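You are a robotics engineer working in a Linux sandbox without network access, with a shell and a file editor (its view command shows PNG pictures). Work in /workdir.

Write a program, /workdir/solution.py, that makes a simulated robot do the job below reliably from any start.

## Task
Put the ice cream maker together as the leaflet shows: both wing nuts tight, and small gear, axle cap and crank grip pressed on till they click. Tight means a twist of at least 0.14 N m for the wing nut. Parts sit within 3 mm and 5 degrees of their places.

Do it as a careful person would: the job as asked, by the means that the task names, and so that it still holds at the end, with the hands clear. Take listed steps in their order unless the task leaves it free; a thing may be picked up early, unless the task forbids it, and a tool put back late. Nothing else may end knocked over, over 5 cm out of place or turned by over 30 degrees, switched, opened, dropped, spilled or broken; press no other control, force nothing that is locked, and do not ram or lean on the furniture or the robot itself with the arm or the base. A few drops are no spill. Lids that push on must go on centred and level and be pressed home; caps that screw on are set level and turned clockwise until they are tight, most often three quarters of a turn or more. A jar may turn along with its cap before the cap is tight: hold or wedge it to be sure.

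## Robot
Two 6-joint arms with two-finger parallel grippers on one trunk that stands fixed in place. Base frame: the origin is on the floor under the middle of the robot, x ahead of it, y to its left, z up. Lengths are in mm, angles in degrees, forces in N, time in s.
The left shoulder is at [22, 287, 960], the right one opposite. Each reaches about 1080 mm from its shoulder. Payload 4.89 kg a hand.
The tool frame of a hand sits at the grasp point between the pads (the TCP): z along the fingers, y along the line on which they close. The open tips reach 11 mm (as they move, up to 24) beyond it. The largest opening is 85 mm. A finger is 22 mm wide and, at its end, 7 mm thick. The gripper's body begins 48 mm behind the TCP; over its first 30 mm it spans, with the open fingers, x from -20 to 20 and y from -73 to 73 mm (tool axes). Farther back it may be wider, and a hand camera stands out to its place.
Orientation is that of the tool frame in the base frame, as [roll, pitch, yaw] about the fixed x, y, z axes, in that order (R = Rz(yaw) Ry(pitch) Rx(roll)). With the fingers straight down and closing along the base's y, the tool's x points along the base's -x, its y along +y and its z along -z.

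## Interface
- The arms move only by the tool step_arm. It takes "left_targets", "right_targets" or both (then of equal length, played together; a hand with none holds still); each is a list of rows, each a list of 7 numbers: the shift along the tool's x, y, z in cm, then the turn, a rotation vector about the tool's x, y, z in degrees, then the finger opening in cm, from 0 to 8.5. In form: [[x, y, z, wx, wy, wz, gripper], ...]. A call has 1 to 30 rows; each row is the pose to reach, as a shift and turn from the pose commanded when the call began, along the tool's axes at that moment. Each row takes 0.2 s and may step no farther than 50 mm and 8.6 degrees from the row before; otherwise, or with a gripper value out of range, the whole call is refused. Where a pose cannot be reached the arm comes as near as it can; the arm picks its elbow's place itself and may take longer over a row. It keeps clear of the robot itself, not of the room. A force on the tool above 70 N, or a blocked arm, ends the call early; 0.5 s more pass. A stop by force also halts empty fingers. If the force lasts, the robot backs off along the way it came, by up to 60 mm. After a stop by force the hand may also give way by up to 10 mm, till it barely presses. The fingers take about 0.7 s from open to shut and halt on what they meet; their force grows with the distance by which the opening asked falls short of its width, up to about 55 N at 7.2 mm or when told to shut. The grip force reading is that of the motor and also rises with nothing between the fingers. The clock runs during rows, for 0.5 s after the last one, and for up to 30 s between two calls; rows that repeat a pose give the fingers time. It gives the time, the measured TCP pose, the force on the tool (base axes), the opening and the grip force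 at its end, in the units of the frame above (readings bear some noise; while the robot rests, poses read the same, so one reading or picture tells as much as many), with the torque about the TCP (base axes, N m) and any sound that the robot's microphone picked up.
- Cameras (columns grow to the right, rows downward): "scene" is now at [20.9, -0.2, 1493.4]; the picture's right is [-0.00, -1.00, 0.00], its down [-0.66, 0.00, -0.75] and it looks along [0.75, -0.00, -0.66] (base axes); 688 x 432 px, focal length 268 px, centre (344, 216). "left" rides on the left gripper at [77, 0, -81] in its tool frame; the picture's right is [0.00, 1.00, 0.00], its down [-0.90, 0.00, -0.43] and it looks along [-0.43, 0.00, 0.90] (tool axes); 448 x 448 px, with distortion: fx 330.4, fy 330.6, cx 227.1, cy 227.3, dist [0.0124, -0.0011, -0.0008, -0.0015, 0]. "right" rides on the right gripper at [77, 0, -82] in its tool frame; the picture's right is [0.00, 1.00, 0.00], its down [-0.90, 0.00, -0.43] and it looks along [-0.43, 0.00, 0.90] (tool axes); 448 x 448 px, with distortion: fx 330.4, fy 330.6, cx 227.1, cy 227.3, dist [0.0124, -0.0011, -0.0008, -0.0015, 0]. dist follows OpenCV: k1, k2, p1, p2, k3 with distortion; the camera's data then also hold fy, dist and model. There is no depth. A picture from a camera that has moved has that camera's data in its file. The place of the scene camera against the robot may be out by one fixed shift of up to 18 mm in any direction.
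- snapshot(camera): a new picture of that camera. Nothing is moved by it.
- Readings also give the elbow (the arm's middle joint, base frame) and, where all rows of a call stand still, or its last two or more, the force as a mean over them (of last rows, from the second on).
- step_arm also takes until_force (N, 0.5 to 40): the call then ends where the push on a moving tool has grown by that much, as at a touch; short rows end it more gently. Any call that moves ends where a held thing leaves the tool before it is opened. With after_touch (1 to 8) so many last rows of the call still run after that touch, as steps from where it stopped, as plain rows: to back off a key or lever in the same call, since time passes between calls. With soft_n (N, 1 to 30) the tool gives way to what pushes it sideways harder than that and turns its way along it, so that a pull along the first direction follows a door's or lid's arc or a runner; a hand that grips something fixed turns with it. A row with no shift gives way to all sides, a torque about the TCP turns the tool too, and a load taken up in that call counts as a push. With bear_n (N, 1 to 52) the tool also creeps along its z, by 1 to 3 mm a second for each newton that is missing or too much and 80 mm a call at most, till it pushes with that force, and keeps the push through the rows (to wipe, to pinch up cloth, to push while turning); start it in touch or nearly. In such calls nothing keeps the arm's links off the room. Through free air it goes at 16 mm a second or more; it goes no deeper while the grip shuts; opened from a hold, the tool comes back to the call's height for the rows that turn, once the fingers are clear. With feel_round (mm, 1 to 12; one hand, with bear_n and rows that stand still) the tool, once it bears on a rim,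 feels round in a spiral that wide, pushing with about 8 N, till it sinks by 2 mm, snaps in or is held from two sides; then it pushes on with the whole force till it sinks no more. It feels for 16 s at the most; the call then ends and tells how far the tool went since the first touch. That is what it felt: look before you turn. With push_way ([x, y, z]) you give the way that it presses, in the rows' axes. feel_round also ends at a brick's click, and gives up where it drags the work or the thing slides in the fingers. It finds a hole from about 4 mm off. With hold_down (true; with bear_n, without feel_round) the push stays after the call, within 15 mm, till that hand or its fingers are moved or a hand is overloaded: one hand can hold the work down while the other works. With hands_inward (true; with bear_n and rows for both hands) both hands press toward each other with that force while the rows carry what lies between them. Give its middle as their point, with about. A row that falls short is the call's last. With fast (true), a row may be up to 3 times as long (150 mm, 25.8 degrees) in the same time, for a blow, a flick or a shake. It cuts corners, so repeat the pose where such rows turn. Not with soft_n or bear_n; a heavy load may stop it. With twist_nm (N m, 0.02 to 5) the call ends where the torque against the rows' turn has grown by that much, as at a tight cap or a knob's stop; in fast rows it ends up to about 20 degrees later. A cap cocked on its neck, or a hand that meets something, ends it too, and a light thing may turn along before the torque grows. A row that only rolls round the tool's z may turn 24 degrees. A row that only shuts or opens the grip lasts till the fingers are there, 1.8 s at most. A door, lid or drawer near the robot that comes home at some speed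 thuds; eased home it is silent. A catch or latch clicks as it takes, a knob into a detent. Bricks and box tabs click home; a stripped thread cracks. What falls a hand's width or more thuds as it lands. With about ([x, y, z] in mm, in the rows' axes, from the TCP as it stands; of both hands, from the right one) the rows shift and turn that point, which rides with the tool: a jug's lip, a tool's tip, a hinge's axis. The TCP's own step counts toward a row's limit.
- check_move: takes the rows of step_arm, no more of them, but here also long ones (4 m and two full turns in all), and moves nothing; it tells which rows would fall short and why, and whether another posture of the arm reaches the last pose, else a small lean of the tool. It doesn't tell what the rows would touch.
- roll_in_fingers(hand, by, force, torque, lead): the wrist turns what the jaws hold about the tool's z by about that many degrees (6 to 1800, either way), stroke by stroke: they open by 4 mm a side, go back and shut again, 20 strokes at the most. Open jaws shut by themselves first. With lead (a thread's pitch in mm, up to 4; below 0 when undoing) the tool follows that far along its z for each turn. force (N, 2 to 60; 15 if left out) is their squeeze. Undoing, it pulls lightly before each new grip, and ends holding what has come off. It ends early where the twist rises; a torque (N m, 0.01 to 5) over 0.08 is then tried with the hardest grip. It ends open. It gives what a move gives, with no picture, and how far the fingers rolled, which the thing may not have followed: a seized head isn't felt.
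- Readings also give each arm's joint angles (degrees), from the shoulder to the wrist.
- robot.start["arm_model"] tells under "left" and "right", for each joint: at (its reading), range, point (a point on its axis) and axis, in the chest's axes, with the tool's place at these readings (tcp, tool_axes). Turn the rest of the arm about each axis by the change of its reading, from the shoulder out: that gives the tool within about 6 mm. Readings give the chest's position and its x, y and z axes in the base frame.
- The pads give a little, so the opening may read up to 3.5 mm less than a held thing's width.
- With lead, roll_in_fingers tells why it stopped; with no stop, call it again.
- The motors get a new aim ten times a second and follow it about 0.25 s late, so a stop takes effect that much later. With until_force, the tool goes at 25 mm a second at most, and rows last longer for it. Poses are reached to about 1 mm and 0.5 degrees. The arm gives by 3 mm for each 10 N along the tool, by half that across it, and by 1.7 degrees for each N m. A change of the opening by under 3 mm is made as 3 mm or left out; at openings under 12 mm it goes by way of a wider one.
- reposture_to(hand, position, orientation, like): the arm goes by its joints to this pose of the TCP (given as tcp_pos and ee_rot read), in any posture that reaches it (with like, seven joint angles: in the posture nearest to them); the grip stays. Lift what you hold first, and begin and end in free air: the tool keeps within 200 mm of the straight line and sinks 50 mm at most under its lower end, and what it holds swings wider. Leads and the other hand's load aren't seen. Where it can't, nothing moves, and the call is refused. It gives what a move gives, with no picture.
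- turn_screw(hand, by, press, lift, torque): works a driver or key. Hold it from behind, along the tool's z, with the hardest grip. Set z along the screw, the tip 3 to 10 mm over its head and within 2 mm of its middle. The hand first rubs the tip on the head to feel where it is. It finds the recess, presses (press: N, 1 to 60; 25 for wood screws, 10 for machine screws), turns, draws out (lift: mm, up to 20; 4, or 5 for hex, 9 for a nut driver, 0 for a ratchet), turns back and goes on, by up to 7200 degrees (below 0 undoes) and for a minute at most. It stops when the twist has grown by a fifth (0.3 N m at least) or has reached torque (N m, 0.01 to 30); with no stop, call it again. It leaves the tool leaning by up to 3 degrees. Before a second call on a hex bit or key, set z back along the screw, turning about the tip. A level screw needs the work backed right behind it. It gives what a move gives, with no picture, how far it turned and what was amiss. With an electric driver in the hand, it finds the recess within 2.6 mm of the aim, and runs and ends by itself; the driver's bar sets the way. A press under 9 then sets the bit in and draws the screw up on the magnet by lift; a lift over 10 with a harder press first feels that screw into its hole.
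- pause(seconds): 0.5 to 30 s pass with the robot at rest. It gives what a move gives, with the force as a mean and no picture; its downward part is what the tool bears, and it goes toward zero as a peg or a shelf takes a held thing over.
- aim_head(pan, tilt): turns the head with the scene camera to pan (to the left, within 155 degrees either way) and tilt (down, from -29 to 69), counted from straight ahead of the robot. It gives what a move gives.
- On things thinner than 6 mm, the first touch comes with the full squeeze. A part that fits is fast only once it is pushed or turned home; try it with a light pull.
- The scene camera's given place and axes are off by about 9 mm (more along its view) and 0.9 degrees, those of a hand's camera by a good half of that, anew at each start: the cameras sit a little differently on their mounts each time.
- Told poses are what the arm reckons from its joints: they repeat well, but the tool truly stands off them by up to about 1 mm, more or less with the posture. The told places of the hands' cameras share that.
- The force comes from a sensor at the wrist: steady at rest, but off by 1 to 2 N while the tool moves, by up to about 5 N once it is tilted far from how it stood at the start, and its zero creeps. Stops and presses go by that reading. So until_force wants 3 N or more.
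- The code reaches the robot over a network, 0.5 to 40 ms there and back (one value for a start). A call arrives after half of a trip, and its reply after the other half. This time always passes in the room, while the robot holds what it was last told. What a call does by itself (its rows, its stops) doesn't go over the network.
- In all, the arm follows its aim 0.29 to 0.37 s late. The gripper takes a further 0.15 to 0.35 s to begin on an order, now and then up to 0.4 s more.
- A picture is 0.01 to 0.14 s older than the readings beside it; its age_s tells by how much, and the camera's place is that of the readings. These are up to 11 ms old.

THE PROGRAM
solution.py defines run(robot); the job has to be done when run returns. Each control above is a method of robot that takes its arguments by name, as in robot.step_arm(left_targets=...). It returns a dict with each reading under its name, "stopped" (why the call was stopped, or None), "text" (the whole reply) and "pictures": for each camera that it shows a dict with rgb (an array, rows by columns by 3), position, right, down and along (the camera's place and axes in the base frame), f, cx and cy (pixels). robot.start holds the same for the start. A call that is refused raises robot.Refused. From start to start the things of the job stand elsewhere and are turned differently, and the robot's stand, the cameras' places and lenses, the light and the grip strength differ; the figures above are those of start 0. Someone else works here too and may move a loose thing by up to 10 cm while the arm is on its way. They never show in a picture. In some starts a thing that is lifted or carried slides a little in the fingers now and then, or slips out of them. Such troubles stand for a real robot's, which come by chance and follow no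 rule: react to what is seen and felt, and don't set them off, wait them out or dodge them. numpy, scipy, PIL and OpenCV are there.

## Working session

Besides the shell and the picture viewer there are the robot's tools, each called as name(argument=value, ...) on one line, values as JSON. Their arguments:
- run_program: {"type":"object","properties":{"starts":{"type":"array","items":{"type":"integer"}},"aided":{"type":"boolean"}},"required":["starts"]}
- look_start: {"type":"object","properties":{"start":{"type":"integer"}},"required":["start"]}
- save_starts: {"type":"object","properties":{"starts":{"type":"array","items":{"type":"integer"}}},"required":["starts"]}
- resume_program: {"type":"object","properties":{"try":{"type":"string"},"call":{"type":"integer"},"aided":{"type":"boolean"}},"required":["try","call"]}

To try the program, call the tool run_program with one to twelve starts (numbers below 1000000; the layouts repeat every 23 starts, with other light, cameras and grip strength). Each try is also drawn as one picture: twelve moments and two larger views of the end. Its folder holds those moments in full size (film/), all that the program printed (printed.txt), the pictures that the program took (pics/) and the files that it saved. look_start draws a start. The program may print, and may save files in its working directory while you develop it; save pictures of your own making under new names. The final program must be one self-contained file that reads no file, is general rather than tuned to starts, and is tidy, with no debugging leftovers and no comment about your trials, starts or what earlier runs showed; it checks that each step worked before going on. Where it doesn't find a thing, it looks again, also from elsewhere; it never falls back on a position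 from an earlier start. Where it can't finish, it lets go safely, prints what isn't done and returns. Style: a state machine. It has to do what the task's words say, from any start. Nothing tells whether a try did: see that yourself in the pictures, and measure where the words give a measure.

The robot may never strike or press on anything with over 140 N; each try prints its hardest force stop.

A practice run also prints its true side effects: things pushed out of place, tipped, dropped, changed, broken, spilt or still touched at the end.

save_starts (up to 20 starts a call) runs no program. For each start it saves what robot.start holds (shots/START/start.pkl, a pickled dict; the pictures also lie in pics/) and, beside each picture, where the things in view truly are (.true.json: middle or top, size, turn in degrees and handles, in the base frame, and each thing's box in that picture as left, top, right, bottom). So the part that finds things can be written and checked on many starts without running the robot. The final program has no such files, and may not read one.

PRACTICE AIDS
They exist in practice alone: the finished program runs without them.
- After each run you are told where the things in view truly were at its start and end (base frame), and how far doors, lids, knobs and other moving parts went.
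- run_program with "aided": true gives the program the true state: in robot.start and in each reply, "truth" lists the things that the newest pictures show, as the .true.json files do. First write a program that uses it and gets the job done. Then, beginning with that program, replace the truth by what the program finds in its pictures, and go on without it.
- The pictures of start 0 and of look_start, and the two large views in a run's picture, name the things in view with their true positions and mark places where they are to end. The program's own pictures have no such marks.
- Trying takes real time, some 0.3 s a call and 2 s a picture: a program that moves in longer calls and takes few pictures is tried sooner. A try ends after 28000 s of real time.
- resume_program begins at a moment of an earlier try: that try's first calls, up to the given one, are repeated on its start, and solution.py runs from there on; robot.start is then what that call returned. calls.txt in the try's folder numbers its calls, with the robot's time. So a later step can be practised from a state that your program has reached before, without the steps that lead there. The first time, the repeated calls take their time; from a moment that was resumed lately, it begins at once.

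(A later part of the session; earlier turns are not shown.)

```bash
cd /workdir && cat src/40_finding.py
```

```text
# ---------------------------------------------------------------- finding things

BOARD_TOP, CELL = 759.0, 2.0
FOUND, SEEN, GLIMPSED = 0.5, 0.28, 0.2
PLAY = {'dasher': (1, 4), 'nut': (1, 10), 'gear': (0.05, 5), 'wheel': (0.3, 2), 'grip': (1, 1)}  # lean, spin


class Relief:
    """The heights of the table and of what stands on it, on a grid about the board."""

    def __init__(self, corner, heights):
        self.corner, self.heights = corner, heights

    def cells(self, points):
        cells = np.rint((np.asarray(points)[..., :2] - self.corner) / CELL).astype(int)
        return tuple(np.clip(cells[..., k], 0, self.heights.shape[k] - 1) for k in (0, 1))

    def under(self, points):
        return self.heights[self.cells(points)]

    def with_points(self, *clouds):
        heights = self.heights.copy()
        for points in clouds:
            np.maximum.at(heights, self.cells(points), points[:, 2].astype(np.float32))
        return Relief(self.corner, heights)

    def grown(self, margin):
        disc = cv2.getStructuringElement(cv2.MORPH_ELLIPSE, (2 * round(margin / CELL) + 1,) * 2)
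        return Relief(self.corner, cv2.dilate(self.heights, disc))


def bare_ground(board):
    """The relief of the table with the board and its holders; it begins at the table's near edge."""
    table = np.full((int(590 / CELL), int(1400 / CELL)), board[2, 3] - BOARD_HEIGHT, np.float32)
    return Relief(board[:2, 3] - (190, 700), table).with_points(apply(board, lattice((149, 419, 0), 1)),
                                                                apply(board, HOLDERS.skin()))


def spot_board(view):
    """Roughly where the board's middle lies in a head picture, and how much of the mat shows there."""
    x, y = np.meshgrid(np.arange(400, 1250, 10.0), np.arange(-800, 800, 10.0), indexing='ij')
    ground = np.stack([x, y, np.full(x.shape, BOARD_TOP)], -1)
    colours = np.maximum(view.sample(view.project(ground)[0]), 0) + 10
    red, green, blue = np.moveaxis(np.log(colours / (view.rgb.mean((0, 1)) + 10)), -1, 0)
    mat = ((green - red > 0.05) & (green - blue < 0.2)).astype(np.float32)
    inner, outer = (cv2.boxFilter(mat, -1, size, normalize=False) for size in ((83, 29), (91, 37)))
    best = np.unravel_index(np.argmax(2 * inner - outer), mat.shape)
    return ground[best], inner[best] / (83 * 29)


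def sort_colours(view, board):
    """For each known colour, how likely each pixel has it; the mat in the picture sets the balance."""
    logs = np.log(view.smooth + 8)
    pixels = view.project(apply(board, lattice((130, 400, 0), 10)))[0]
    samples = look_up(logs, pixels[None])[0, view.inside(pixels)]
    green = samples[:, 1] - samples[:, 0] - abs(samples[:, 1] - samples[:, 2] - 0.15) / 2
    if len(samples) > 30:
        samples = samples[(green > np.percentile(green, 80) - 0.1) & (green < np.percentile(green, 80) + 0.05)]
        logs = logs - np.median(samples, axis=0)
    else:
        logs = logs - np.median(logs, axis=(0, 1)) + COLOURS['wood'][0] @ np.array([[1, 0, 0], [0, 0, 1], [1, 1, 1]])
    tones = (logs @ np.array([[1, 0, 0], [-1, -1, 1], [0, 1, 0]])).astype(np.float32)
    odds = {name: (1 + np.sum(((tones - np.float32(middle)) / np.float32(spread)) ** 2, axis=-1) / 5) ** -4
            / np.float32(np.prod(spread)) for name, (middle, spread) in COLOURS.items()}
    total = sum(odds.values()) + 0.2
    return {name: (255 * chance / total).astype(np.uint8) for name, chance in odds.items()}


def likeness(view, kind):
    return sum(view.colours[name].astype(np.float32) for name in kind.colours) / 255


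def in_sight(view, points):
    seen = view.inside(view.project(points)[0])
    seen[seen] = ~view.hidden(points[seen], view.blockers)
    return seen


def cover(kind, pose, views, shifts):
    """How much of a part would show its colours after each of many small shifts."""
    points = apply(pose, kind.shape.middle + 0.88 * (kind.shape.skin(36) - kind.shape.middle))
    total, seen = np.zeros(len(shifts)), 10
    for view in views:
        shown = points[in_sight(view, points)]
        if len(shown):
            pixels = view.project(shown[:, None] + shifts)[0]
            total = total + sum(look_up(view.colours[name], pixels).sum(axis=0) for name in kind.colours) / 255
            seen += len(shown)
    return total / seen


def hints(kind, views, ground, relief, centre, reach, count):
    """The spots about a centre that look most like a kind of part."""
    x, y = np.meshgrid(*(middle + np.arange(-r, r, CELL) for middle, r in zip(centre, reach)), indexing='ij')
    grid = np.stack([x, y, 0 * x], -1)
    grid[..., 2] = cv2.blur(ground.under(grid), (5, 5)) + kind.level
    colour, corners, seen = np.zeros((3, *x.shape), np.float32)
    for view in views:
        pixels, coarse = view.project(grid)[0], grid[::4, ::4]
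        sight = in_sight(view, coarse.reshape(-1, 3)).reshape(coarse.shape[:2]).repeat(4, 0).repeat(4, 1)
        sight = sight[:len(x), :len(x[0])] * view.inside(pixels)
        xx, xy, yy = np.moveaxis(cv2.GaussianBlur(view.lines, (0, 0), 6), -1, 0)
        corners += sight * look_up(np.minimum(xx + yy - np.hypot(xx - yy, 2 * xy), 0.2), pixels)
        colour += sight * look_up(likeness(view, kind), pixels)
        seen += sight
    free = (cv2.dilate(relief.under(grid) - ground.under(grid), np.ones((5, 5))) < 1) & (x > ground.corner[0] + 4)
    colour, corners, size = colour / (seen + 0.3), corners / (seen + 0.3), kind.shape.radius / CELL
    inner, outer = (cv2.GaussianBlur(colour, (0, 0), share * size) for share in (0.45, 1.2))
    score = (inner - 0.7 * outer) * cv2.GaussianBlur(corners * free, (0, 0), 0.45 * size) * free
    spots, least = [], 0.15 * score.max()
    while len(spots) < count and score.max() > least:
        spots.append(grid[np.unravel_index(np.argmax(score), score.shape)])
        score[np.linalg.norm(grid - spots[-1], axis=-1) < 1.1 * kind.shape.radius] = 0
    return spots


def headings(kind, rest, step):
    """A rest of a kind of part under all headings that look different."""
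    period = kind.period if abs(rest[2, 2]) > 0.99 else 360
    return [turn(UP, yaw) @ rest for yaw in np.linspace(0, period, max(round(period / step), 1), endpoint=False)]


def resting(shape, rotation, spot, level):
    """The pose of a turned shape with its middle over a spot and its lowest point on a level."""
    middle = rotation @ shape.skin(200).mean(axis=0)
    return frame((spot[0] - middle[0], spot[1] - middle[1], level - (shape.vertices @ rotation[2]).min()), rotation)


def facing_views(views, spot, count):
    """The nearest views that show a spot."""
    shown = [view for view in views if in_sight(view, spot + lattice((8, 8, 0), 8)).mean() > 0.4]
    return sorted(shown, key=lambda view: np.linalg.norm(view.eye - spot))[:count]


def merit(kind, pose, views):
    marked = agreement(kind.mark, pose, views) if kind.mark else 0
    return agreement(kind.shape, pose, views) + 0.4 * (cover(kind, pose, views, np.zeros((1, 3)))[0] + marked)


def even_level(shape, pose, ground):
    """The height of the ground under a part if that is even enough for it to lie flat, else None."""
    skin = apply(pose, shape.skin(300))
    middle = skin.mean(axis=0)
    level = ground.under(middle + 1.1 * (skin - middle)).max()
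    foot = skin[skin[:, 2] < skin[:, 2].min() + 3]
    support = middle + 0.4 * (foot - middle) if np.linalg.norm(foot.mean(axis=0)[:2] - middle[:2]) < 3 else skin
    return level if ground.under(support).min() > level - 1 else None


def settle_on(kind, pose, views, ground):
    """Fits a loose part's pose to the edges, and gives its merit; on even ground it keeps to its rest."""
    shape = kind.shape
    level, reaches = even_level(shape, pose, ground), (8, 6, 4, 3, 2, 2) if shape.radius > 60 else (5, 4, 3, 2, 2)
    if level is None:
        pose = fit(shape, pose, views, (6, 6, 4, *[500 / shape.radius] * 3), reaches[:2] + reaches)
    else:
        turns = (0.2, 0.2, 10) if abs(pose[2, 2]) > 0.99 else (10, 1, 10)
        pose = shifted(pose, UP * (level - apply(pose, shape.vertices)[:, 2].min()))
        pose = fit(shape, pose, views, (6, 6, 0.2, *turns), reaches, axes=turn(UP, heading(pose[:3, 2])))
    return merit(kind, pose, views), pose


def match(kind, spot, views, ground):
    """The merit and the pose of the best fit of a kind of part near a spot."""
    shape = kind.shape
    around = lattice((shape.radius, shape.radius, 0), CELL) * 0.8
    heights = ground.under(spot + around)
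    low, rise = heights.min(), min(np.ptp(heights), 17)
    slope = np.linalg.lstsq(around, np.minimum(heights - low, rise), rcond=None)[0]
    leans = [np.eye(3)] + [swing(UP, UP - 1.3 * slope)] * bool(np.linalg.norm(slope) > 0.05)
    reach = np.clip(0.4 * shape.radius, 6, 30)
    shifts = np.vstack([lattice((reach, reach, 0), max(reach / 9, 1.2)) + UP * lift
                        for lift in np.linspace(0, rise, int(rise / 3) + 1)])
    guesses = []
    for rest, lean in itertools.product(kind.rests, leans):
        tries = []
        for rotation in headings(kind, rest, np.clip(240 / shape.radius, 4, 15)):
            pose = resting(shape, lean @ rotation, spot, low)
            scores = slide(shape, pose, views, shifts) + 0.5 * cover(kind, pose, views, shifts)
            tries.append((scores.max(), shifted(pose, shifts[np.argmax(scores)])))
        guesses += [pose for _, pose in sorted(tries, key=first, reverse=True)[:2 + 4 // len(kind.rests)]]
    best = max((settle_on(kind, pose, views, ground) for pose in guesses), key=first)
    if kind.mark:
        twins = [best[1] @ frame(rotation=turn(UP, angle)) for angle in (64, 116, 180, 244, 296)]
        best = max([best, *(settle_on(kind, pose, views, ground) for pose in twins)], key=first)
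    if best[0] < 0.45 or even_level(shape, best[1], ground) is not None:
        return best
    for size in (220, 150):
        jolts = [turned(best[1], turn((*axis, spin), size / shape.radius), apply(best[1], shape.middle))
                 for axis, spin in zip(circle(1, 8), (0.4, -0.4) * 4)]
        best = max([best, *(settle_on(kind, pose, views, ground) for pose in jolts)], key=first)
    return best


def find_board(views, pose):
    """The board's pose from a rough one: its long edges give x and the heading, and then its ends give y."""
    for reach, angles in (((110, 0, 0), np.arange(-10, 10.1, 0.5)), ((4, 110, 0), [0])):
        shifts = lattice(reach, 1.5)
        slid = [(slide(BOARD, start, views, shifts, 120), start) for start in spun(pose, UP, angles, pose[:3, 3])]
        scores, start = max(slid, key=lambda pair: pair[0].max())
        pose = shifted(start, shifts[np.argmax(scores)])
    return fit(BOARD, pose, views, (5, 5, 0.3, 0.02, 0.02, 2), count=300)


class Thing:
    """A part: its pose if known, its pose in the tool's frame while held, its step once built in."""

    def __init__(self, kind):
        self.kind, self.shape, self.skin = kind, kind.shape, kind.shape.skin()
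        self.pose, self.held, self.last_seen, self.failed_grasps = None, None, None, []
        self.step, self.fast, self.fallen = None, False, False

    def lose(self, spot):
        """Notes that the part has got away at a spot; from now on it may lie anyhow and on anything."""
        self.kind = self.kind._replace(rests=[*self.kind.rests, *self.kind.tumbles], tumbles=[])
        self.pose, self.held, self.step, self.last_seen, self.fallen = None, None, None, spot, True

    @property
    def middle(self):
        return apply(self.pose, self.shape.middle)


class Scene:
    """What is known of the table: the board and the things on it."""

    def __init__(self, board):
        self.board, self.ground = board, bare_ground(board)
        self.things = [Thing(kind) for kind in [*KINDS.values(), KINDS['nut']]]
        self.tub = self.things[0]

    def others(self, *but):
        return [thing for thing in self.things if thing.pose is not None and thing not in but]

    def relief(self, *but):
        return self.ground.with_points(*[apply(thing.pose, thing.skin) for thing in self.others(*but)])

    def prepare(self, views, *but):
        """Sorts the views' colours and tells them what may hide the given things."""
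        for view in views:
            view.colours = view.colours or sort_colours(view, self.board)
            view.blockers = [*view.hand, (HOLDERS, self.board), *[(t.shape, t.pose) for t in self.others(*but)]]

    def grounds(self, thing):
        """What a loose part may be lying on."""
        return [self.ground, self.relief(thing)] if thing.fallen else [self.ground]

    def matches(self, thing, views, centre, reach):
        kind = thing.kind
        for ground in self.grounds(thing):
            spots = hints(kind, views, ground, self.relief(), centre, reach, 5 if kind.shape.radius < 30 else 2)
            if kind.name == 'dasher' and not thing.fallen:
                spots.append(apply(self.board, DASHER_STAND) + UP * kind.level)
            for spot in spots:
                if facing := facing_views(views, spot, 4):
                    score, pose = match(kind, spot, facing, ground)
                    if thing.fallen: log('  offer', kind.name, score, agreement(kind.shape, pose, facing), spot.round(), show(pose)); note('offer', facing, [(kind.shape, pose)])  #DEV
                    if score > FOUND and agreement(kind.shape, pose, facing) > SEEN * thing.fallen:
                        yield score, pose, kind.name

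    def search(self, views, centre, reach):
        """Looks for the missing things, large ones first; the best fits have the first choice."""
        for large in (True, False, False):
            self.prepare(views)
            missing = [thing for thing in self.things
                       if thing.pose is None and thing.held is None and (thing.shape.radius > 30) == large]
            samples = {thing.kind.name: thing for thing in sorted(missing, key=lambda thing: thing.fallen)}
            offers = [offer for thing in samples.values() for offer in self.matches(thing, views, centre, reach)]
            for score, pose, name in sorted(offers, key=first, reverse=True):
                middle, hollow = apply(pose, KINDS[name].shape.middle), ('tub', 'can') * samples[name].fallen
                taken = any(np.linalg.norm(t.middle - middle) < 16 for t in self.others() if t.kind.name not in hollow)
                takers = [thing for thing in missing if thing.kind.name == name and thing.pose is None]
                if takers and not taken:
                    takers[0].pose = pose
                    log('found', name, round(score, 2), describe(takers[0]))  #DEV

    def built(self, name):
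        """The tub, or the part of a name that is in the machine; None if it is not."""
        return next((t for t in self.things if t.kind.name == name and (t.step or t is self.tub)), None)

    def refit_board(self, views):
        """Brings the board's pose up to date; the loose things on it go along."""
        old, self.board = self.board, find_board(views, self.board)
        self.ground = bare_ground(self.board)
        log('board', show(self.board))  #DEV
        for thing in self.others(self.tub):
            if not thing.step:
                thing.pose = self.board @ inverse(old) @ thing.pose

    def refit_machine(self, views):
        """Brings the machine's pose up to date if the views show enough of it; tells whether it is there."""
        old, rigid = self.tub.pose, [self.tub, *filter(None, [self.built('bridge')])]
        shape = Shape(*[placed((t.shape.vertices, t.shape.faces), inverse(old) @ t.pose) for t in rigid])
        self.prepare(views, *rigid)
        if sum(len(view.outline(shape, old, 400)[0]) for view in views) < 50:
            return True
        start = frame((*old[:2, 3], self.board[2, 3]), old[:3, :3])
        for shifts, most in ((lattice((12, 12, 0), 1), 15), (lattice((110, 110, 0), 3), 45)):
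            score, pose = track(shape, start, views, (2, 2, 0.25, 0.02, 0.02, 2), shifts,
                                spun(start, UP, set(range(-most, most + 1, 5)) - {0}, start[:3, 3]))
            log('machine', round(score, 2), show(pose)); note('machine', views, [(shape, pose)])  #DEV
            if score > SEEN:
                break
        if score > GLIMPSED:
            self.tub.pose = upright(pose)
            for thing in self.things:
                if thing.step:
                    thing.pose = self.tub.pose @ inverse(old) @ thing.pose
        return score > GLIMPSED

    def refit_held(self, thing, view):
        """Refits a part in the hand. One picture hardly tells its distance, so a slip is taken to be upright."""
        self.prepare([view])
        old, jaws, pinch = view.tool @ thing.held, view.tool[:3, 1], apply(view.tool, (0, 0, 18))
        across = unit(np.cross(jaws, apply(old, thing.shape.middle) - view.eye))
        away, pivot = np.cross(across, jaws), apply(inverse(old), pinch)
        score, pose = track(thing.shape, old, [view], (0.5, 0.3, 0.02, 0.4, 0.6, 0.6), np.outer(range(-9, 10), across),
                            spun(old, jaws, (-24, -16, -8, 8, 16, 24), pinch), (0.17, 0.3),
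                            axes=np.c_[across, jaws, away], pivot=pivot)
        slip, level = apply(pose, pivot) - pinch, away * (1, 1, 0)
        share = np.clip(abs(slip @ across) - 2, 0, 1) * (thing.kind.name != 'can')
        pose = shifted(pose, -share * away * (level @ slip) / (level @ level + 0.05))
        log('held', score, 'slip', slip @ np.c_[across, jaws, away], 'moved', apply(pose, pivot) - pinch, rotvec(pose[:3, :3] @ old[:3, :3].T) @ view.tool[:3, :3], show(pose)); note('held', [view], [(thing.shape, pose)]); truth(thing)  #DEV
        if score > GLIMPSED:
            thing.held = inverse(view.tool) @ pose
        view.hand.append((thing.shape, pose))
        return score

    def refit_part(self, thing, views):
        """Corrects the pose of a part of the machine that has some play, and gives its agreement."""
        self.prepare(views, thing)
        lean, spin = PLAY.get(thing.kind.name, (0.05, 0.5))
        pose = fit(thing.shape, thing.pose, views, (0.5, 0.5, 0.1, lean, lean, spin), count=300)
        score = agreement(thing.shape, pose, views)
        log('  base', thing.kind.name, score, show(inverse(self.tub.pose) @ pose)); note('base', views, [(thing.shape, pose)])  #DEV
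        if score > SEEN:
            thing.pose = pose
        return score
```

```bash
cd /workdir && cat src/55_arms.py src/60_space.py
```

```text
# ---------------------------------------------------------------- the arms

UPPER_ARM, FOREARM, WRIST_SIDE, WRIST_LINK, HAND = 425.0, 392.0, 134.0, 100.0, 242.0
DOWNWARD = np.diag([-1.0, 1.0, -1.0])
WIDE_OPEN = 85.0
GIVE = np.array([0.15, 0.15, 0.3])  # mm for each N, along the tool's axes


def tool_axes(azimuth, lean):
    """Fingers that lean from straight down toward an azimuth, the camera behind them."""
    return turn(UP, azimuth) @ turn((0, 1, 0), -lean) @ DOWNWARD


def blend(start, end, share):
    spin = Rotation.from_rotvec(share * rotvec(start[:3, :3].T @ end[:3, :3]), degrees=True)
    return frame(start[:3, 3] + share * (end[:3, 3] - start[:3, 3]), start[:3, :3] @ spin.as_matrix())


def gap(one, other):
    """The distance and the angle between two poses."""
    return (np.linalg.norm(one[:3, 3] - other[:3, 3]), np.linalg.norm(rotvec(one[:3, :3].T @ other[:3, :3])))


class Link:
    """The connection to the robot, with its newest readings and the sounds that it has heard."""

    def __init__(self, robot):
        self.robot, self.readings, self.sounds = robot, robot.start, []

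    def step(self, **arguments):
        self.readings = self.listen(self.robot.step_arm(**arguments))
        trace(arguments, self.readings)  #DEV
        return self.readings['stopped']

    def snapshot(self, camera):
        return self.listen(self.robot.snapshot(camera=camera))['pictures'][camera]

    def listen(self, reply):
        self.sounds += [line for line in reply['text'].splitlines() if line.startswith('heard')]
        return reply

    def heard(self, sound):
        return any(sound in line for line in self.sounds)


class Arm:
    """One arm: its kinematics, its plain moves and its camera; aim is the pose last commanded."""

    def __init__(self, link, name):
        self.link, self.name = link, name
        start = link.robot.start
        self.base = np.add(start['chest position'], start['arm_model'][name]['point'][0])
        self.side = np.sign(self.base[1])
        self.aim, self.opening = self.pose, min(self.width, WIDE_OPEN)
        self.mount = inverse(self.pose) @ told_pose(start['pictures'][name])
        self.correction = np.eye(4)

    def reading(self, key):
        return np.array(self.link.readings[f'{self.name}_{key}'], float)

    @property
    def pose(self):
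        return frame(self.reading('tcp_pos'), Rotation.from_euler('xyz', self.reading('ee_rot'), True).as_matrix())

    @property
    def width(self):
        return float(self.reading('width'))

    def solve(self, poses):
        """Joint angles for tool poses (NaN out of reach), and the middles of the two wrist housings."""
        x, z, hub = poses[..., :3, 0], poses[..., :3, 2], poses[..., :3, 3] - HAND * poses[..., :3, 2] - self.base
        radius = np.maximum(np.hypot(hub[..., 0], hub[..., 1]), WRIST_SIDE)
        azimuth = np.arctan2(hub[..., 1], hub[..., 0]) + self.side * np.arcsin(WRIST_SIDE / radius)
        out = np.stack([np.cos(azimuth), np.sin(azimuth), 0 * azimuth], -1)
        across = np.cross(UP, out)
        link = unit(np.cross(z, across))
        wrist = hub - WRIST_LINK * link
        far, high = dot(wrist, out), wrist[..., 2]
        bend = (far ** 2 + high ** 2 - UPPER_ARM ** 2 - FOREARM ** 2) / (2 * UPPER_ARM * FOREARM)
        elbow = np.arccos(np.where(abs(bend) <= 1, bend, np.nan))
        shoulder = np.arctan2(far, high) - np.arctan2(FOREARM * np.sin(elbow), UPPER_ARM + FOREARM * bend)
        angles = [-self.side * azimuth, shoulder, elbow,
                  shoulder + elbow + np.arctan2(link[..., 2], dot(link, out)),
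                  np.pi / 2 + self.side * np.arcsin(np.clip(dot(z, across), -1, 1)),
                  self.side * np.arctan2(dot(np.cross(link, x), z), -dot(link, x))]
        housings = np.stack([wrist, wrist + self.side * WRIST_SIDE * across], -2) + self.base
        return np.degrees(np.stack(angles, -1)), housings

    def pose_at(self, angles):
        azimuth, shoulder, elbow, pitch, swivel, roll = np.radians(angles)
        out = np.array([np.cos(azimuth), -self.side * np.sin(azimuth), 0])
        across, rise = np.cross(UP, out), pitch - shoulder - elbow
        link = np.cos(rise) * out + np.sin(rise) * UP
        z = np.sin(swivel) * np.cross(across, link) - self.side * np.cos(swivel) * across
        x = self.side * np.sin(roll) * np.cross(z, link) - np.cos(roll) * link
        place = (self.base - self.side * WRIST_SIDE * across + WRIST_LINK * link + HAND * z
                 + UPPER_ARM * (np.sin(shoulder) * out + np.cos(shoulder) * UP)
                 + FOREARM * (np.sin(shoulder + elbow) * out + np.cos(shoulder + elbow) * UP))
        return frame(place, np.c_[x, np.cross(z, x), z])

    def strain(self, poses):
        """How awkward poses are for the arm: 0 when easy, infinite when out of reach."""
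        _, shoulder, elbow, pitch, swivel, roll = np.moveaxis(self.solve(poses)[0], -1, 0)
        fits = ((elbow > 13) & (elbow < 150) & (shoulder < 100) & (abs(pitch - 105) < 150)
                & (abs(swivel - 90) < 68) & (abs(roll) < 170))
        return np.where(fits, np.maximum(34 - elbow, 0) ** 2 / 300 + (roll / 250) ** 2, np.inf)

    def in_reach(self, pose):
        """A pose, drawn toward the shoulder as far as it takes to reach it."""
        inward = unit((self.base - pose[:3, 3]) * (1, 1, 0))
        poses = np.array([shifted(pose, inward * distance) for distance in range(0, 200, 3)])
        return poses[np.argmax(self.solve(poses)[0][:, 2] > 11)]

    def follow(self, poses, **options):
        """Runs through poses, a row each, and tells why it was stopped, if it was."""
        while poses:
            count = 1
            while count < min(len(poses), 30) and gap(self.aim, poses[count])[1] < 135:
                count += 1
            steps = [inverse(self.aim) @ pose for pose in poses[:count]]
            stopped = self.rows([[*step[:3, 3], *rotvec(step[:3, :3])] for step in steps], **options)
            if stopped:
                return stopped
            poses = poses[count:]
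        return None

    def rows(self, steps, **options):
        """Runs through shifts and turns from the present aim, along the tool's axes."""
        targets = np.c_[steps, np.full(len(steps), self.opening)] / (10, 10, 10, 1, 1, 1, 10)
        stopped = self.link.step(**{f'{self.name}_targets': targets.tolist()}, **options)
        reached = not stopped and 'out of reach' not in self.link.readings['text']
        self.aim = self.aim @ nudged(np.eye(4), steps[-1], np.zeros(3)) if reached else self.pose
        return stopped

    def line(self, start, end, pace=45.0):
        distance, angle = gap(start, end)
        count = int(max(distance / pace, angle / 7.8)) + 1
        return [blend(start, end, (k + 1) / count) for k in range(count)]

    def arc(self, start, end):
        """The poses along the way by the joints; none where an end is out of reach."""
        first, last = self.solve(np.array([start, end]))[0]
        if np.isnan(first + last).any():
            return None
        fine = [self.pose_at(angles) for angles in np.linspace(first, last, 13)]
        effort = np.cumsum([0] + [max(np.divide(gap(a, b), (44, 7.4))) + 1e-6 for a, b in zip(fine, fine[1:])])
        shares = np.interp(np.linspace(0, effort[-1], int(effort[-1]) + 2), effort, np.linspace(0, 1, 13))
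        return [self.pose_at(first + share * (last - first)) for share in shares[1:]]

    def move(self, pose, pace=45.0, rest=1, **options):
        return self.follow(self.line(self.aim, pose, pace) + [pose] * rest, **options)

    def shift(self, shift, pace, **options):
        return self.move(self.in_reach(shifted(self.aim, shift)), pace, **options)

    def settle(self, pose):
        """Corrects the last bit of a move; the arm goes in whole millimetres."""
        error = (pose - self.pose)[:3, 3]
        if abs(error).max() > 0.7:
            self.move(shifted(self.aim, error.round()))

    def creep(self, pose, pace, force):
        """Moves till the tool touches, and tells how far it stays short; an early touch is tried again."""
        for limit in (force, force + 3):
            if not self.move(pose, pace, until_force=limit) or gap(self.pose, pose)[0] < 4:
                break
        return gap(self.pose, pose)[0]

    def peck(self, aside, lift, depth, force):
        """Lifts the tool, steps aside and lowers it till it touches, to a depth under its present place."""
        here = shifted(self.aim, UP * (self.pose - self.aim)[2, 3])
        raised, over, low = (shifted(here, shift) for shift in (UP * lift, aside + UP * lift, aside - UP * depth))
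        way = self.line(self.aim, raised, 4) * bool(lift) + self.line(raised, over, 4) * bool(np.any(aside))
        return self.follow(way + self.line(over, low, 2.5) + [low], until_force=force)

    def bear(self, force):
        """Moves by as much as the arm gives when the force on the tool changes by so much."""
        return self.rows([[*(force @ self.pose[:3, :3]) * -GIVE, 0, 0, 0]] * 2)

    def roll(self, angle, pace, **options):
        """Sets the opening, then turns about the fingers' axis."""
        angles = np.linspace(0, angle, int(abs(angle) / pace) + 2)
        return self.rows([[0, 0, 0, 0, 0, roll] for roll in angles], **options)

    def grip(self, opening):
        self.opening = float(np.clip(opening, 0, WIDE_OPEN))
        self.rows([np.zeros(6)] * 2)

    def photograph(self):
        picture = self.link.snapshot(self.name)
        picture['n'] = (CALLS[0], self.name, self.width)  #DEV
        return View(picture, told_pose(picture) @ self.correction, self.pose, [(fingers(self.width), self.pose)])

    def watching(self, spot, distance, azimuth, lean):
        """The tool pose from which the camera looks at a spot; lean is that of its line of sight."""
        camera = turn(UP, azimuth) @ turn((0, 1, 0), -lean) @ np.array([[0, 1, 0], [1, 0, 0], [0, 0, -1]])
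        return frame(spot - distance * camera[:, 2], camera) @ inverse(self.mount)
# ---------------------------------------------------------------- room for the hands

SPARE, READY, HOUSING = 11.0, 60.0, 64.0


def backed(tools, distance):
    """Tool poses drawn back along the fingers."""
    return tools @ frame((0, 0, -distance))


def finger_points(opening, length=33):
    tip = fingertip(opening)
    return np.array([(x, side * (opening / 2 + y), tip - back) for back in range(0, length, 8) for side in (-1, 1)
                     for x in np.linspace(-11, 11, 5) for y in np.linspace(0, 13 if back else 7, 3)])


def body_points(opening):
    """Points on the linkage, the body and the camera of a hand."""
    links = [(x, side * y, z) for z in range(-20, -81, -15) for side in (-1, 1) for x in (-20, 0, 20)
             for y in np.linspace(opening / 2 * (z > -48),
                                  np.interp(z, (-65, -20), (62 + 0.13 * opening, opening / 2 + 25)), 4)]
    barrel = [(x, y, z) for z in range(-85, -250, -22) for x, y in circle(39, 12)]
    return np.vstack([links, barrel, lattice((30, 15, 15), 15) + (68, 0, -98)])


def clearance(relief, tools, points):
    """How high points that ride with the tool stay over a relief, for each of many tool poses."""
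    gaps = [np.zeros(0)]
    for start in range(0, len(tools), 1000):
        some = tools[start:start + 1000]
        cloud = points @ some[:, :3, :3].transpose(0, 2, 1) + some[:, None, :3, 3]
        gaps.append((cloud[..., 2] - relief.under(cloud)).min(axis=1))
    return np.concatenate(gaps)


class Space:
    """The room that a relief leaves to the hands; the leaflet and all beside the board count as walls."""

    def __init__(self, relief, board):
        x, y = (relief.corner[k] + CELL * np.arange(relief.heights.shape[k]) - board[k, 3] for k in (0, 1))
        walls = np.maximum(np.minimum(2.5 * (x[:, None] - 215) - BOARD_HEIGHT, 270), np.where(abs(y) > 500, 40, -99))
        self.board = board
        self.relief = Relief(relief.corner, np.maximum(relief.heights, np.float32(board[2, 3] + walls)))
        self.tight, self.near, self.wide, self.roomy, self.far = map(self.relief.grown, (2, 6, 10, 22, 56))
        bare = (abs(self.relief.heights - board[2, 3]) < 1).astype(np.uint8)
        self.room = Relief(relief.corner, CELL * cv2.distanceTransform(bare, cv2.DIST_L2, 5))

    def wrist_gap(self, arm, tools):
        housings = np.nan_to_num(arm.solve(tools)[1])
        return (housings[..., 2] - self.far.under(housings)).min(axis=-1) - HOUSING

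    def strain(self, arm, tools, lift):
        """The price for an arm of reaching tool poses from behind, and of rising from them."""
        poses = np.array([tools, backed(tools, READY), tools + (frame(UP * lift) - np.eye(4))])
        return np.where(self.wrist_gap(arm, tools) > 0, arm.strain(poses).max(axis=0), np.inf)

    def crowding(self, tools, width, sink):
        """The price of how near a hand comes to things about tool poses; fingers may touch down sink too early."""
        fingers, body = finger_points(width + SPARE), body_points(width + SPARE)
        gaps = clearance(self.tight, tools, np.vstack([fingers, finger_points(width, 1)]))
        prices = np.where(gaps > 1 - sink, 0.4 * np.clip(1 - gaps / 2, 0, 1) + 3 * np.maximum(1 - gaps, 0) / sink, np.inf)
        checks = [(self.wide, body, 0, 3, 12), (self.near, fingers, 0, -999, 1), (self.near, fingers, READY / 2, 1, 5),
                  (self.near, fingers, READY, 1, 5), (self.wide, body, READY, 4, 12)]
        for relief, points, back, least, ample in checks:
            alive = np.isfinite(prices)
            gaps = clearance(relief, backed(tools[alive], back), points)
            prices[alive] += np.where(gaps > least, 0.4 * np.clip(1 - gaps / ample, 0, 1), np.inf)
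        return prices

    def passable(self, arm, tools, points):
        """Which tool poses leave enough room for free travel."""
        return (clearance(self.roomy, tools, points) > 14) & (self.wrist_gap(arm, tools) > 5)

    def shown(self, spots, eyes):
        """For each eye, the share of the spots that it can see."""
        rays = unit(eyes[:, None] - spots)[:, :, None] * np.arange(14, 220, 3)[:, None] + spots[:, None]
        return np.all(rays[..., 2] > self.relief.under(rays), axis=2).mean(axis=1)

    def free_spots(self, count):
        """Spots on the mat with room around them, well apart."""
        spots = apply(self.board, lattice((150, 420, 0), 6))
        score, chosen = np.minimum(self.room.under(spots), 85) - abs(spots[:, 1]) / 30, []
        for _ in range(count):
            chosen.append(spots[np.argmax(score)])
            score[np.linalg.norm(spots - chosen[-1], axis=1) < 110] = -np.inf
        return chosen
```

```bash
cd /workdir && cat src/70_planning.py src/80_handling.py
```

```text
# ---------------------------------------------------------------- planning grasps

DETOUR, HOVER = 3.0, 138.0

# Tool poses in a part's frame that meet the same width; only exact ones serve to build the part in.
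Grasps = namedtuple('Grasps', 'poses prices width exact')
# One carrying of a part from a start: to a landing on the mat, or without one into the machine.
Hop = namedtuple('Hop', 'price arm start grasp width landing')


def pinches(spot, width, depths, most_lean=56, azimuths=(0,), asides=(-7, -4, 0, 4, 7), floor=-99, price=0, exact=True):
    """Grasps that have a spot of a part so deep behind the fingers' ends, and keep these over a floor."""
    poses, prices, tip = [], [], fingertip(width)
    for azimuth, lean in itertools.product(azimuths, range(-most_lean, most_lean + 1, 8)):
        axes = tool_axes(azimuth, lean)
        for depth, aside in itertools.product(depths, asides):
            pose = frame(spot - axes @ (aside, 0, tip - depth), axes)
            if apply(pose, [(-11, 0, tip), (11, 0, tip)])[:, 2].min() > floor:
                poses.append(pose)
                prices.append(price + 3 / depth + (aside / 9) ** 2)
    return Grasps(np.array(poses), np.array(prices), width, exact)


def wing_pinches():
    """Grasps on the two edges of one wing of a lying nut."""
    across, _, along = turn((0, 1, 0), 25).T
    poses, prices = [], []
    for side, pitch, depth, flip in itertools.product((-1, 1), range(-8, 33, 8), (3, 4.5), (0, 180)):
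        axes = np.c_[along, side * across, (0, side, 0)] @ turn((0, 1, 0), pitch)
        poses.append(frame(12.5 * along + 5.3 * across - axes @ (-11, 0, fingertip(9) - depth), axes @ turn(UP, flip)))
        prices.append(3 / depth + abs(pitch) / 20)
    return Grasps(np.array(poses), np.array(prices), 9.2, False)


def closings(points):
    """Where level jaws would hold points given in their axes: the tool's places, the widths and the prices."""
    x, y, z = points.T
    sideways, ahead = (a.reshape(-1, 1) for a in np.meshgrid(np.linspace(x.min() - 5, x.max() + 5, 13),
                                                             z.min() + np.linspace(3, min(np.ptp(z), 38), 8)))
    inner, outer = ((abs(x - sideways) < 11 + margin) & (z < ahead + margin) for margin in (-1.5, 1.5))

    def ends(covered, values):
        return np.array([np.where(covered, sign * values, -99).max(axis=1) for sign in (1, -1)])

    both = ends(outer, y)
    widths = both.sum(axis=0)
    twist = np.max([widths - ends(outer, y + 0.06 * lever).sum(axis=0) for lever in (x, -x, z, -z)], axis=0) / 0.06
    good = ((both - ends(inner, y)).max(axis=0) < 0.7) & (widths > 5) & (widths < 70) & (twist < 0.22 * widths)
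    places = np.c_[sideways, (both[0] - both[1]) / 2, ahead[:, 0] - fingertip(widths)][good]
    return places, widths[good], 3 + abs(places[:, 0]) / 15 + 5 * np.maximum(twist, 0)[good] / widths[good]


def improvised(space, arms, shape, pose):
    """Rough grasps that suit a part just as it lies."""
    skin = apply(pose, shape.skin(int(45 * shape.radius)))
    middle, found = skin.mean(axis=0), []
    for azimuth, lean, skew in itertools.product(range(0, 180, 10), range(-48, 49, 12), (-12, 0, 12)):
        axes = tool_axes(azimuth, lean) @ turn((1, 0, 0), skew)
        for place, width, price in zip(*closings((skin - middle) @ axes)):
            found += [(frame(middle + axes @ place, axes * flip), price, 2 * np.ceil(width / 2))
                      for flip in ((1, 1, 1), (-1, -1, 1))]
    for width in sorted({width for _, _, width in found}):
        tools, prices = map(np.array, zip(*[(tool, price) for tool, price, met in found if met == width]))
        totals = prices + tool_prices(space, arms, tools, width, 'take').min(axis=0)
        best = np.argsort(totals)[:min(25, np.isfinite(totals).sum())]
        if len(best):
            yield Grasps(inverse(pose) @ tools[best], prices[best], width, False)


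ROUND = range(0, 360, 15)
GRASPS = {
    'can': [pinches((0, 40.5, 78), 4.5, (12, 16), 32, asides=(0,), floor=0),
            pinches((0, 40.5, 78), 4.5, (10,), asides=(0,), price=3, exact=False)],
    'dasher': [pinches((0, 0, 110), 9.6, (7,), 48, ROUND[:12], (0,)),
               pinches((0, 0, 106), 9.6, (2, 3, 4), 72, price=2)],
    'cover': [pinches((0, 0, 17.5), 23.6, (2, 3, 4.5), floor=12)],
    'bridge': [pinches((AXLE_X, 0, 27), 9.4, (8,), 48, ROUND, (0,), 10.5),
               *[pinches((0, y, 4.5), 28, (3, 5), 24, (-90, 90), price=0.5) for y in (-40, 40)]],
    'nut': [pinches((0, 0, 5), 14, (2, 3, 4), 32), wing_pinches(),
            pinches((0, 0, 14), 2.7, (2.5, 4), 16, floor=9.2, price=1),
            pinches((0, 0, 12.2), 33, (2, 3), 176, (90,), (-5, 0, 5), price=4, exact=False)],
    'bush': [pinches((0, 0, 12.5), 24, (2, 3, 4.5, 7), 176)],
    'spacer': [pinches((0, 0, 5), 24, (2, 3, 4), 120)],
    'gear': [pinches((0, 0, 5.5), 34.3, (2, 3, 4)), pinches((0, 0, 5), 35.5, (4,), 64, (90,), price=3, exact=False)],
    'wheel': [pinches((PIN_X, 0, 23), 7.8, (5, 8), 48, ROUND, (0,), 11.5)],
    'cap': [pinches((0, 0, 7.5), 18.2, (2, 3, 4.5, 6), 176)],
    'grip': [pinches((0, 0, 27), 22.6, (5, 8), 176)],
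}

# How a part may be let go on the mat, and how it then rests.
SET_DOWNS = {
    **{name: [(STANDING, STANDING)] for name in GRASPS},
    **{name: [(STANDING, STANDING), (KINDS[name].rests[-1],) * 2] for name in ('bush', 'cap', 'grip')},
    'dasher': [(lying(90, 90), lying(90, 90))],
    'nut': [(STANDING, STANDING), (lying(24), STANDING), (lying(88), lying(90))],
}


def alike(pose, period):
    """The poses that differ from a pose by a turn about its axis; a round part's first has its x level."""
    start = 0 if period else heading(pose[2, :2]) + 90
    return np.array([pose @ frame(rotation=turn(UP, start + angle)) for angle in range(0, 360, period or 15)])


def posture_price(tools, building):
    """Upright hands with level jaws are best; for building in, the camera should look straight down."""
    lean, skew = np.degrees(np.arccos(np.clip(-tools[:, 2, 2], -1, 1))), tools[:, 2, 1]
    sight = unit(tools[:, :3, :3] @ (-77, 0, 105))[:, 2]
    return np.where(lean < 72, (lean / 60) ** 2 + 6 * skew ** 2 + building * 1.5 * (1 - sight ** 2), np.inf)


def tool_prices(space, arms, tools, width, purpose, lift=READY):
    """For each arm the prices of tool poses that are to take a part, to leave it or to build it in."""
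    prices = np.tile(posture_price(tools, purpose == 'build'), (len(arms), 1))
    alive = np.isfinite(prices[0])
    prices[:, alive] += [space.strain(arm, tools[alive], lift) for arm in arms]
    alive = np.isfinite(prices).any(axis=0)
    prices[:, alive] += space.crowding(tools[alive], width, 9 if purpose == 'leave' else 1.5)
    return prices


def grasp_prices(space, arms, families, poses, purpose, lift=READY):
    """For each arm, each of a part's alike poses and each grasp, the price of holding the part so."""
    tables = []
    for family in families:
        tools = (poses[:, None] @ family.poses).reshape(-1, 4, 4)
        prices = tool_prices(space, arms, tools, family.width, purpose, lift).reshape(len(arms), len(poses), -1)
        tables.append(prices + family.prices / 2 + (np.inf if purpose == 'build' and not family.exact else 0))
    return np.concatenate(tables, axis=2)


def landings(space, kind, rotation):
    """The ways to set a part down on the mat, each as its pose when let go and its pose at rest."""
    ways = SET_DOWNS[kind.name]
    rest = min(kind.rests, key=lambda rest: angle_between(rest[2], rotation[2]))
    if kind.name != 'dasher' and min(abs(let_go[2, 2] - rotation[2, 2]) for let_go, _ in ways) > 0.2:
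        level = turn(UP, -heading(rotation[:, 0])) @ rotation
        ways = [*ways, (level, swing(level @ rest[2], UP) @ level)]
    for spot, (let_go, rest) in itertools.product(space.free_spots(5), ways):
        for yawed in headings(kind, let_go, 30):
            way = [resting(kind.shape, turn_, spot, space.board[2, 3]) for turn_ in (yawed, yawed @ let_go.T @ rest)]
            if space.room.under(apply(way[0], kind.shape.skin(150))).min() > 8:
                yield way


def cheapest_hop(space, arms, thing, families, ways, goals, lift):
    """The first hop of the cheapest chain of hops over the given landings into the machine."""
    def prices(pose, purpose):
        return grasp_prices(space, arms, families, alike(pose, thing.kind.period), purpose)

    starts, take = alike(thing.pose, thing.kind.period), prices(thing.pose, 'take')
    poses = np.concatenate([family.poses for family in families])
    for failed in thing.failed_grasps:
        take += 2 * (abs((starts[:, None] @ poses - failed) / (0.2, 0.2, 0.2, 6)).max(axis=(2, 3)) < 1)
    ends = grasp_prices(space, arms, families, goals, 'build', lift).min(axis=1)[None]
    if ways:
        leave, retake = (np.array([prices(way[k], purpose).min(axis=1) for way in ways])
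                         for k, purpose in enumerate(('leave', 'take')))
        for _ in range(3):
            onward = (retake + ends.min(axis=0)).min(axis=(1, 2), keepdims=True)
            ends = np.concatenate([ends[:1], leave + DETOUR + onward])
    totals = take.min(axis=1) + ends
    end, arm, grasp = np.unravel_index(np.argmin(totals), totals.shape)
    start = starts[np.argmin(take[arm, :, grasp])]
    width = [family.width for family in families for _ in family.prices][grasp]
    return Hop(totals.min(), arms[arm], start, poses[grasp], width, ways[end - 1] if end else None)


def plan_hop(space, arms, thing, goals, lift):
    """How to carry a loose part next: straight in if that is easy, else by way of the mat."""
    families = GRASPS[thing.kind.name]
    hop = cheapest_hop(space, arms, thing, families, [], goals, lift)
    if hop.price > DETOUR + 2.5:
        ways = list(landings(space, thing.kind, thing.pose[:3, :3]))
        hop = cheapest_hop(space, arms, thing, families, ways, goals, lift)
        if hop.price > 5 * DETOUR:
            rough = improvised(space, arms, thing.shape, alike(thing.pose, thing.kind.period)[0])
            hop = cheapest_hop(space, arms, thing, [*families, *rough], ways, goals, lift)
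    return hop
# ---------------------------------------------------------------- moving among the things

# Views of half the board: the spot against the board's middle, the distance, the azimuth and the lean.
SURVEY = [(35, 10, 340, -15, 44), (75, 90, 370, -55, 28), (-85, 110, 350, -10, 15), (85, 260, 380, 5, 36),
          (-85, 290, 360, 45, 18), (55, 400, 360, -40, 25), (-55, 410, 350, -5, 12)]
LIFTS = (0, 20, 40, 65, 90, 120, 150, 190, 240)


class Trouble(Exception):
    """Something did not go as planned; onward is the state to go on with, if that is not the usual one."""

    def __init__(self, message, onward=None):
        super().__init__(message)
        self.onward = onward


class Crew:
    """Both arms at the table: they travel clear of things and of each other, and find places to look from."""

    def __init__(self, robot):
        self.link = Link(robot)
        self.arms = [Arm(self.link, name) for name in ('left', 'right')]
        self.scene = None

    def space(self, *but):
        return Space(self.scene.relief(*but), self.scene.board)

    def airspace(self):
        """The room for free travel; while something is missing, it may stand anywhere."""
        relief = self.scene.relief()
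        missing = [thing for thing in self.scene.things if thing.pose is None and thing.held is None]
        if missing:
            height = max(np.ptp(thing.shape.vertices[:, 2]) for thing in missing) + 5
            relief = relief.with_points(apply(self.scene.board, lattice((200, 470, 0), CELL) + UP * height))
        return Space(relief, self.scene.board)

    def route(self, arm, goal, opening):
        """The lowest clear way to a goal: straight up, over by the joints, straight down."""
        space, start = self.airspace(), arm.aim
        loads = [apply(thing.held, thing.shape.skin(200)) for thing in self.scene.things if thing.held is not None]
        points = np.vstack([part(width) for part in (finger_points, body_points) for width in (arm.width, opening)] + loads)
        ends = []
        for pose in (start, goal):
            raised = np.array([arm.in_reach(shifted(pose, UP * lift)) for lift in LIFTS])
            ends.append([(LIFTS[k], raised[1:k + 1], raised[k]) for k in np.flatnonzero(space.passable(arm, raised, points))])
        for (_, up, high), (_, down, over) in sorted(itertools.product(*ends), key=lambda pair: pair[0][0] + pair[1][0]):
            arc = arm.arc(high, over)
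            if arc and space.passable(arm, np.array(arc), points).all():
                rise, fall = ([pose for a, b in zip(way, way[1:]) for pose in arm.line(a, b)]
                              for way in ([start, *up], [*down[::-1], goal]))
                return rise, arc, fall
        raise Trouble('there is no clear way')

    def travel(self, arm, goal, opening=None):
        """Takes a hand to a pose, and changes its opening on the way; the other hand makes room."""
        self.park(*[other for other in self.arms if other is not arm])
        self.go(arm, goal, opening)

    def go(self, arm, goal, opening):
        rise, arc, fall = self.route(arm, goal, arm.width if opening is None else opening)
        stopped = arm.follow(rise)
        arm.opening = arm.opening if opening is None else opening
        stopped = stopped or arm.follow(arc + arc[-1:] * bool(fall) + fall + [goal] * 2)
        if stopped or gap(arm.pose, goal)[0] > 12:
            raise Trouble(f'the move was cut short: {stopped}')
        if max(gap(arm.pose, goal)) > 2:
            arm.aim = arm.pose

    def park(self, *arms):
        for arm in arms:
            place = frame((560, 420 * arm.side, 1030), DOWNWARD)
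            if gap(arm.pose, place)[0] > 40:
                self.go(arm, place, None)

    def survey(self, arm, shift):
        """Pictures of an arm's half of the board."""
        views = []
        for x, y, distance, azimuth, lean in SURVEY:
            spot = self.scene.board[:3, 3] + (x + shift, arm.side * (y + shift), 0)
            self.travel(arm, arm.in_reach(arm.watching(spot, distance, arm.side * (azimuth + shift), lean)), WIDE_OPEN)
            views.append(arm.photograph())
        return views

    def views_of(self, spot, radius, count, *but, arm=None, best_lean=34):
        """Pictures of a spot from several sides, as near as a thing of that radius allows."""
        arm = arm or min(self.arms, key=lambda arm: np.linalg.norm(arm.base - spot))
        choices = np.array(list(itertools.product((0, 35, 80, 150), range(-120, 121, 20), (10, 22, 34, 46, 58))))
        tools = np.array([arm.watching(spot, 175 + 1.3 * radius + more, heading(spot - arm.base) + azimuth, lean)
                          for more, azimuth, lean in choices])
        eyes = (tools @ arm.mount)[:, :3, 3]
        points = np.vstack([finger_points(WIDE_OPEN), body_points(WIDE_OPEN)])
        shown = self.space(*but).shown(spot + lattice((1, 1, 0), 1) * min(0.6 * radius, 20), eyes)
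        prices = arm.strain(tools) + choices[:, 0] / 70 + abs(choices[:, 2] - best_lean) / 30 + 4 * (1 - shown)
        prices[~self.airspace().passable(arm, tools, points)] = np.inf
        views = []
        while len(views) < count and np.isfinite(prices.min()):
            best = np.argmin(prices + abs(arm.solve(tools)[0][:, 5] - arm.solve(arm.pose)[0][5]) / 150)
            self.travel(arm, tools[best], WIDE_OPEN)
            views.append(arm.photograph())
            apart = np.degrees(np.arccos(np.clip(unit(eyes - spot) @ unit(eyes[best] - spot), -1, 1)))
            prices += 4 * np.maximum(1 - apart / 42, 0)
        return views
```

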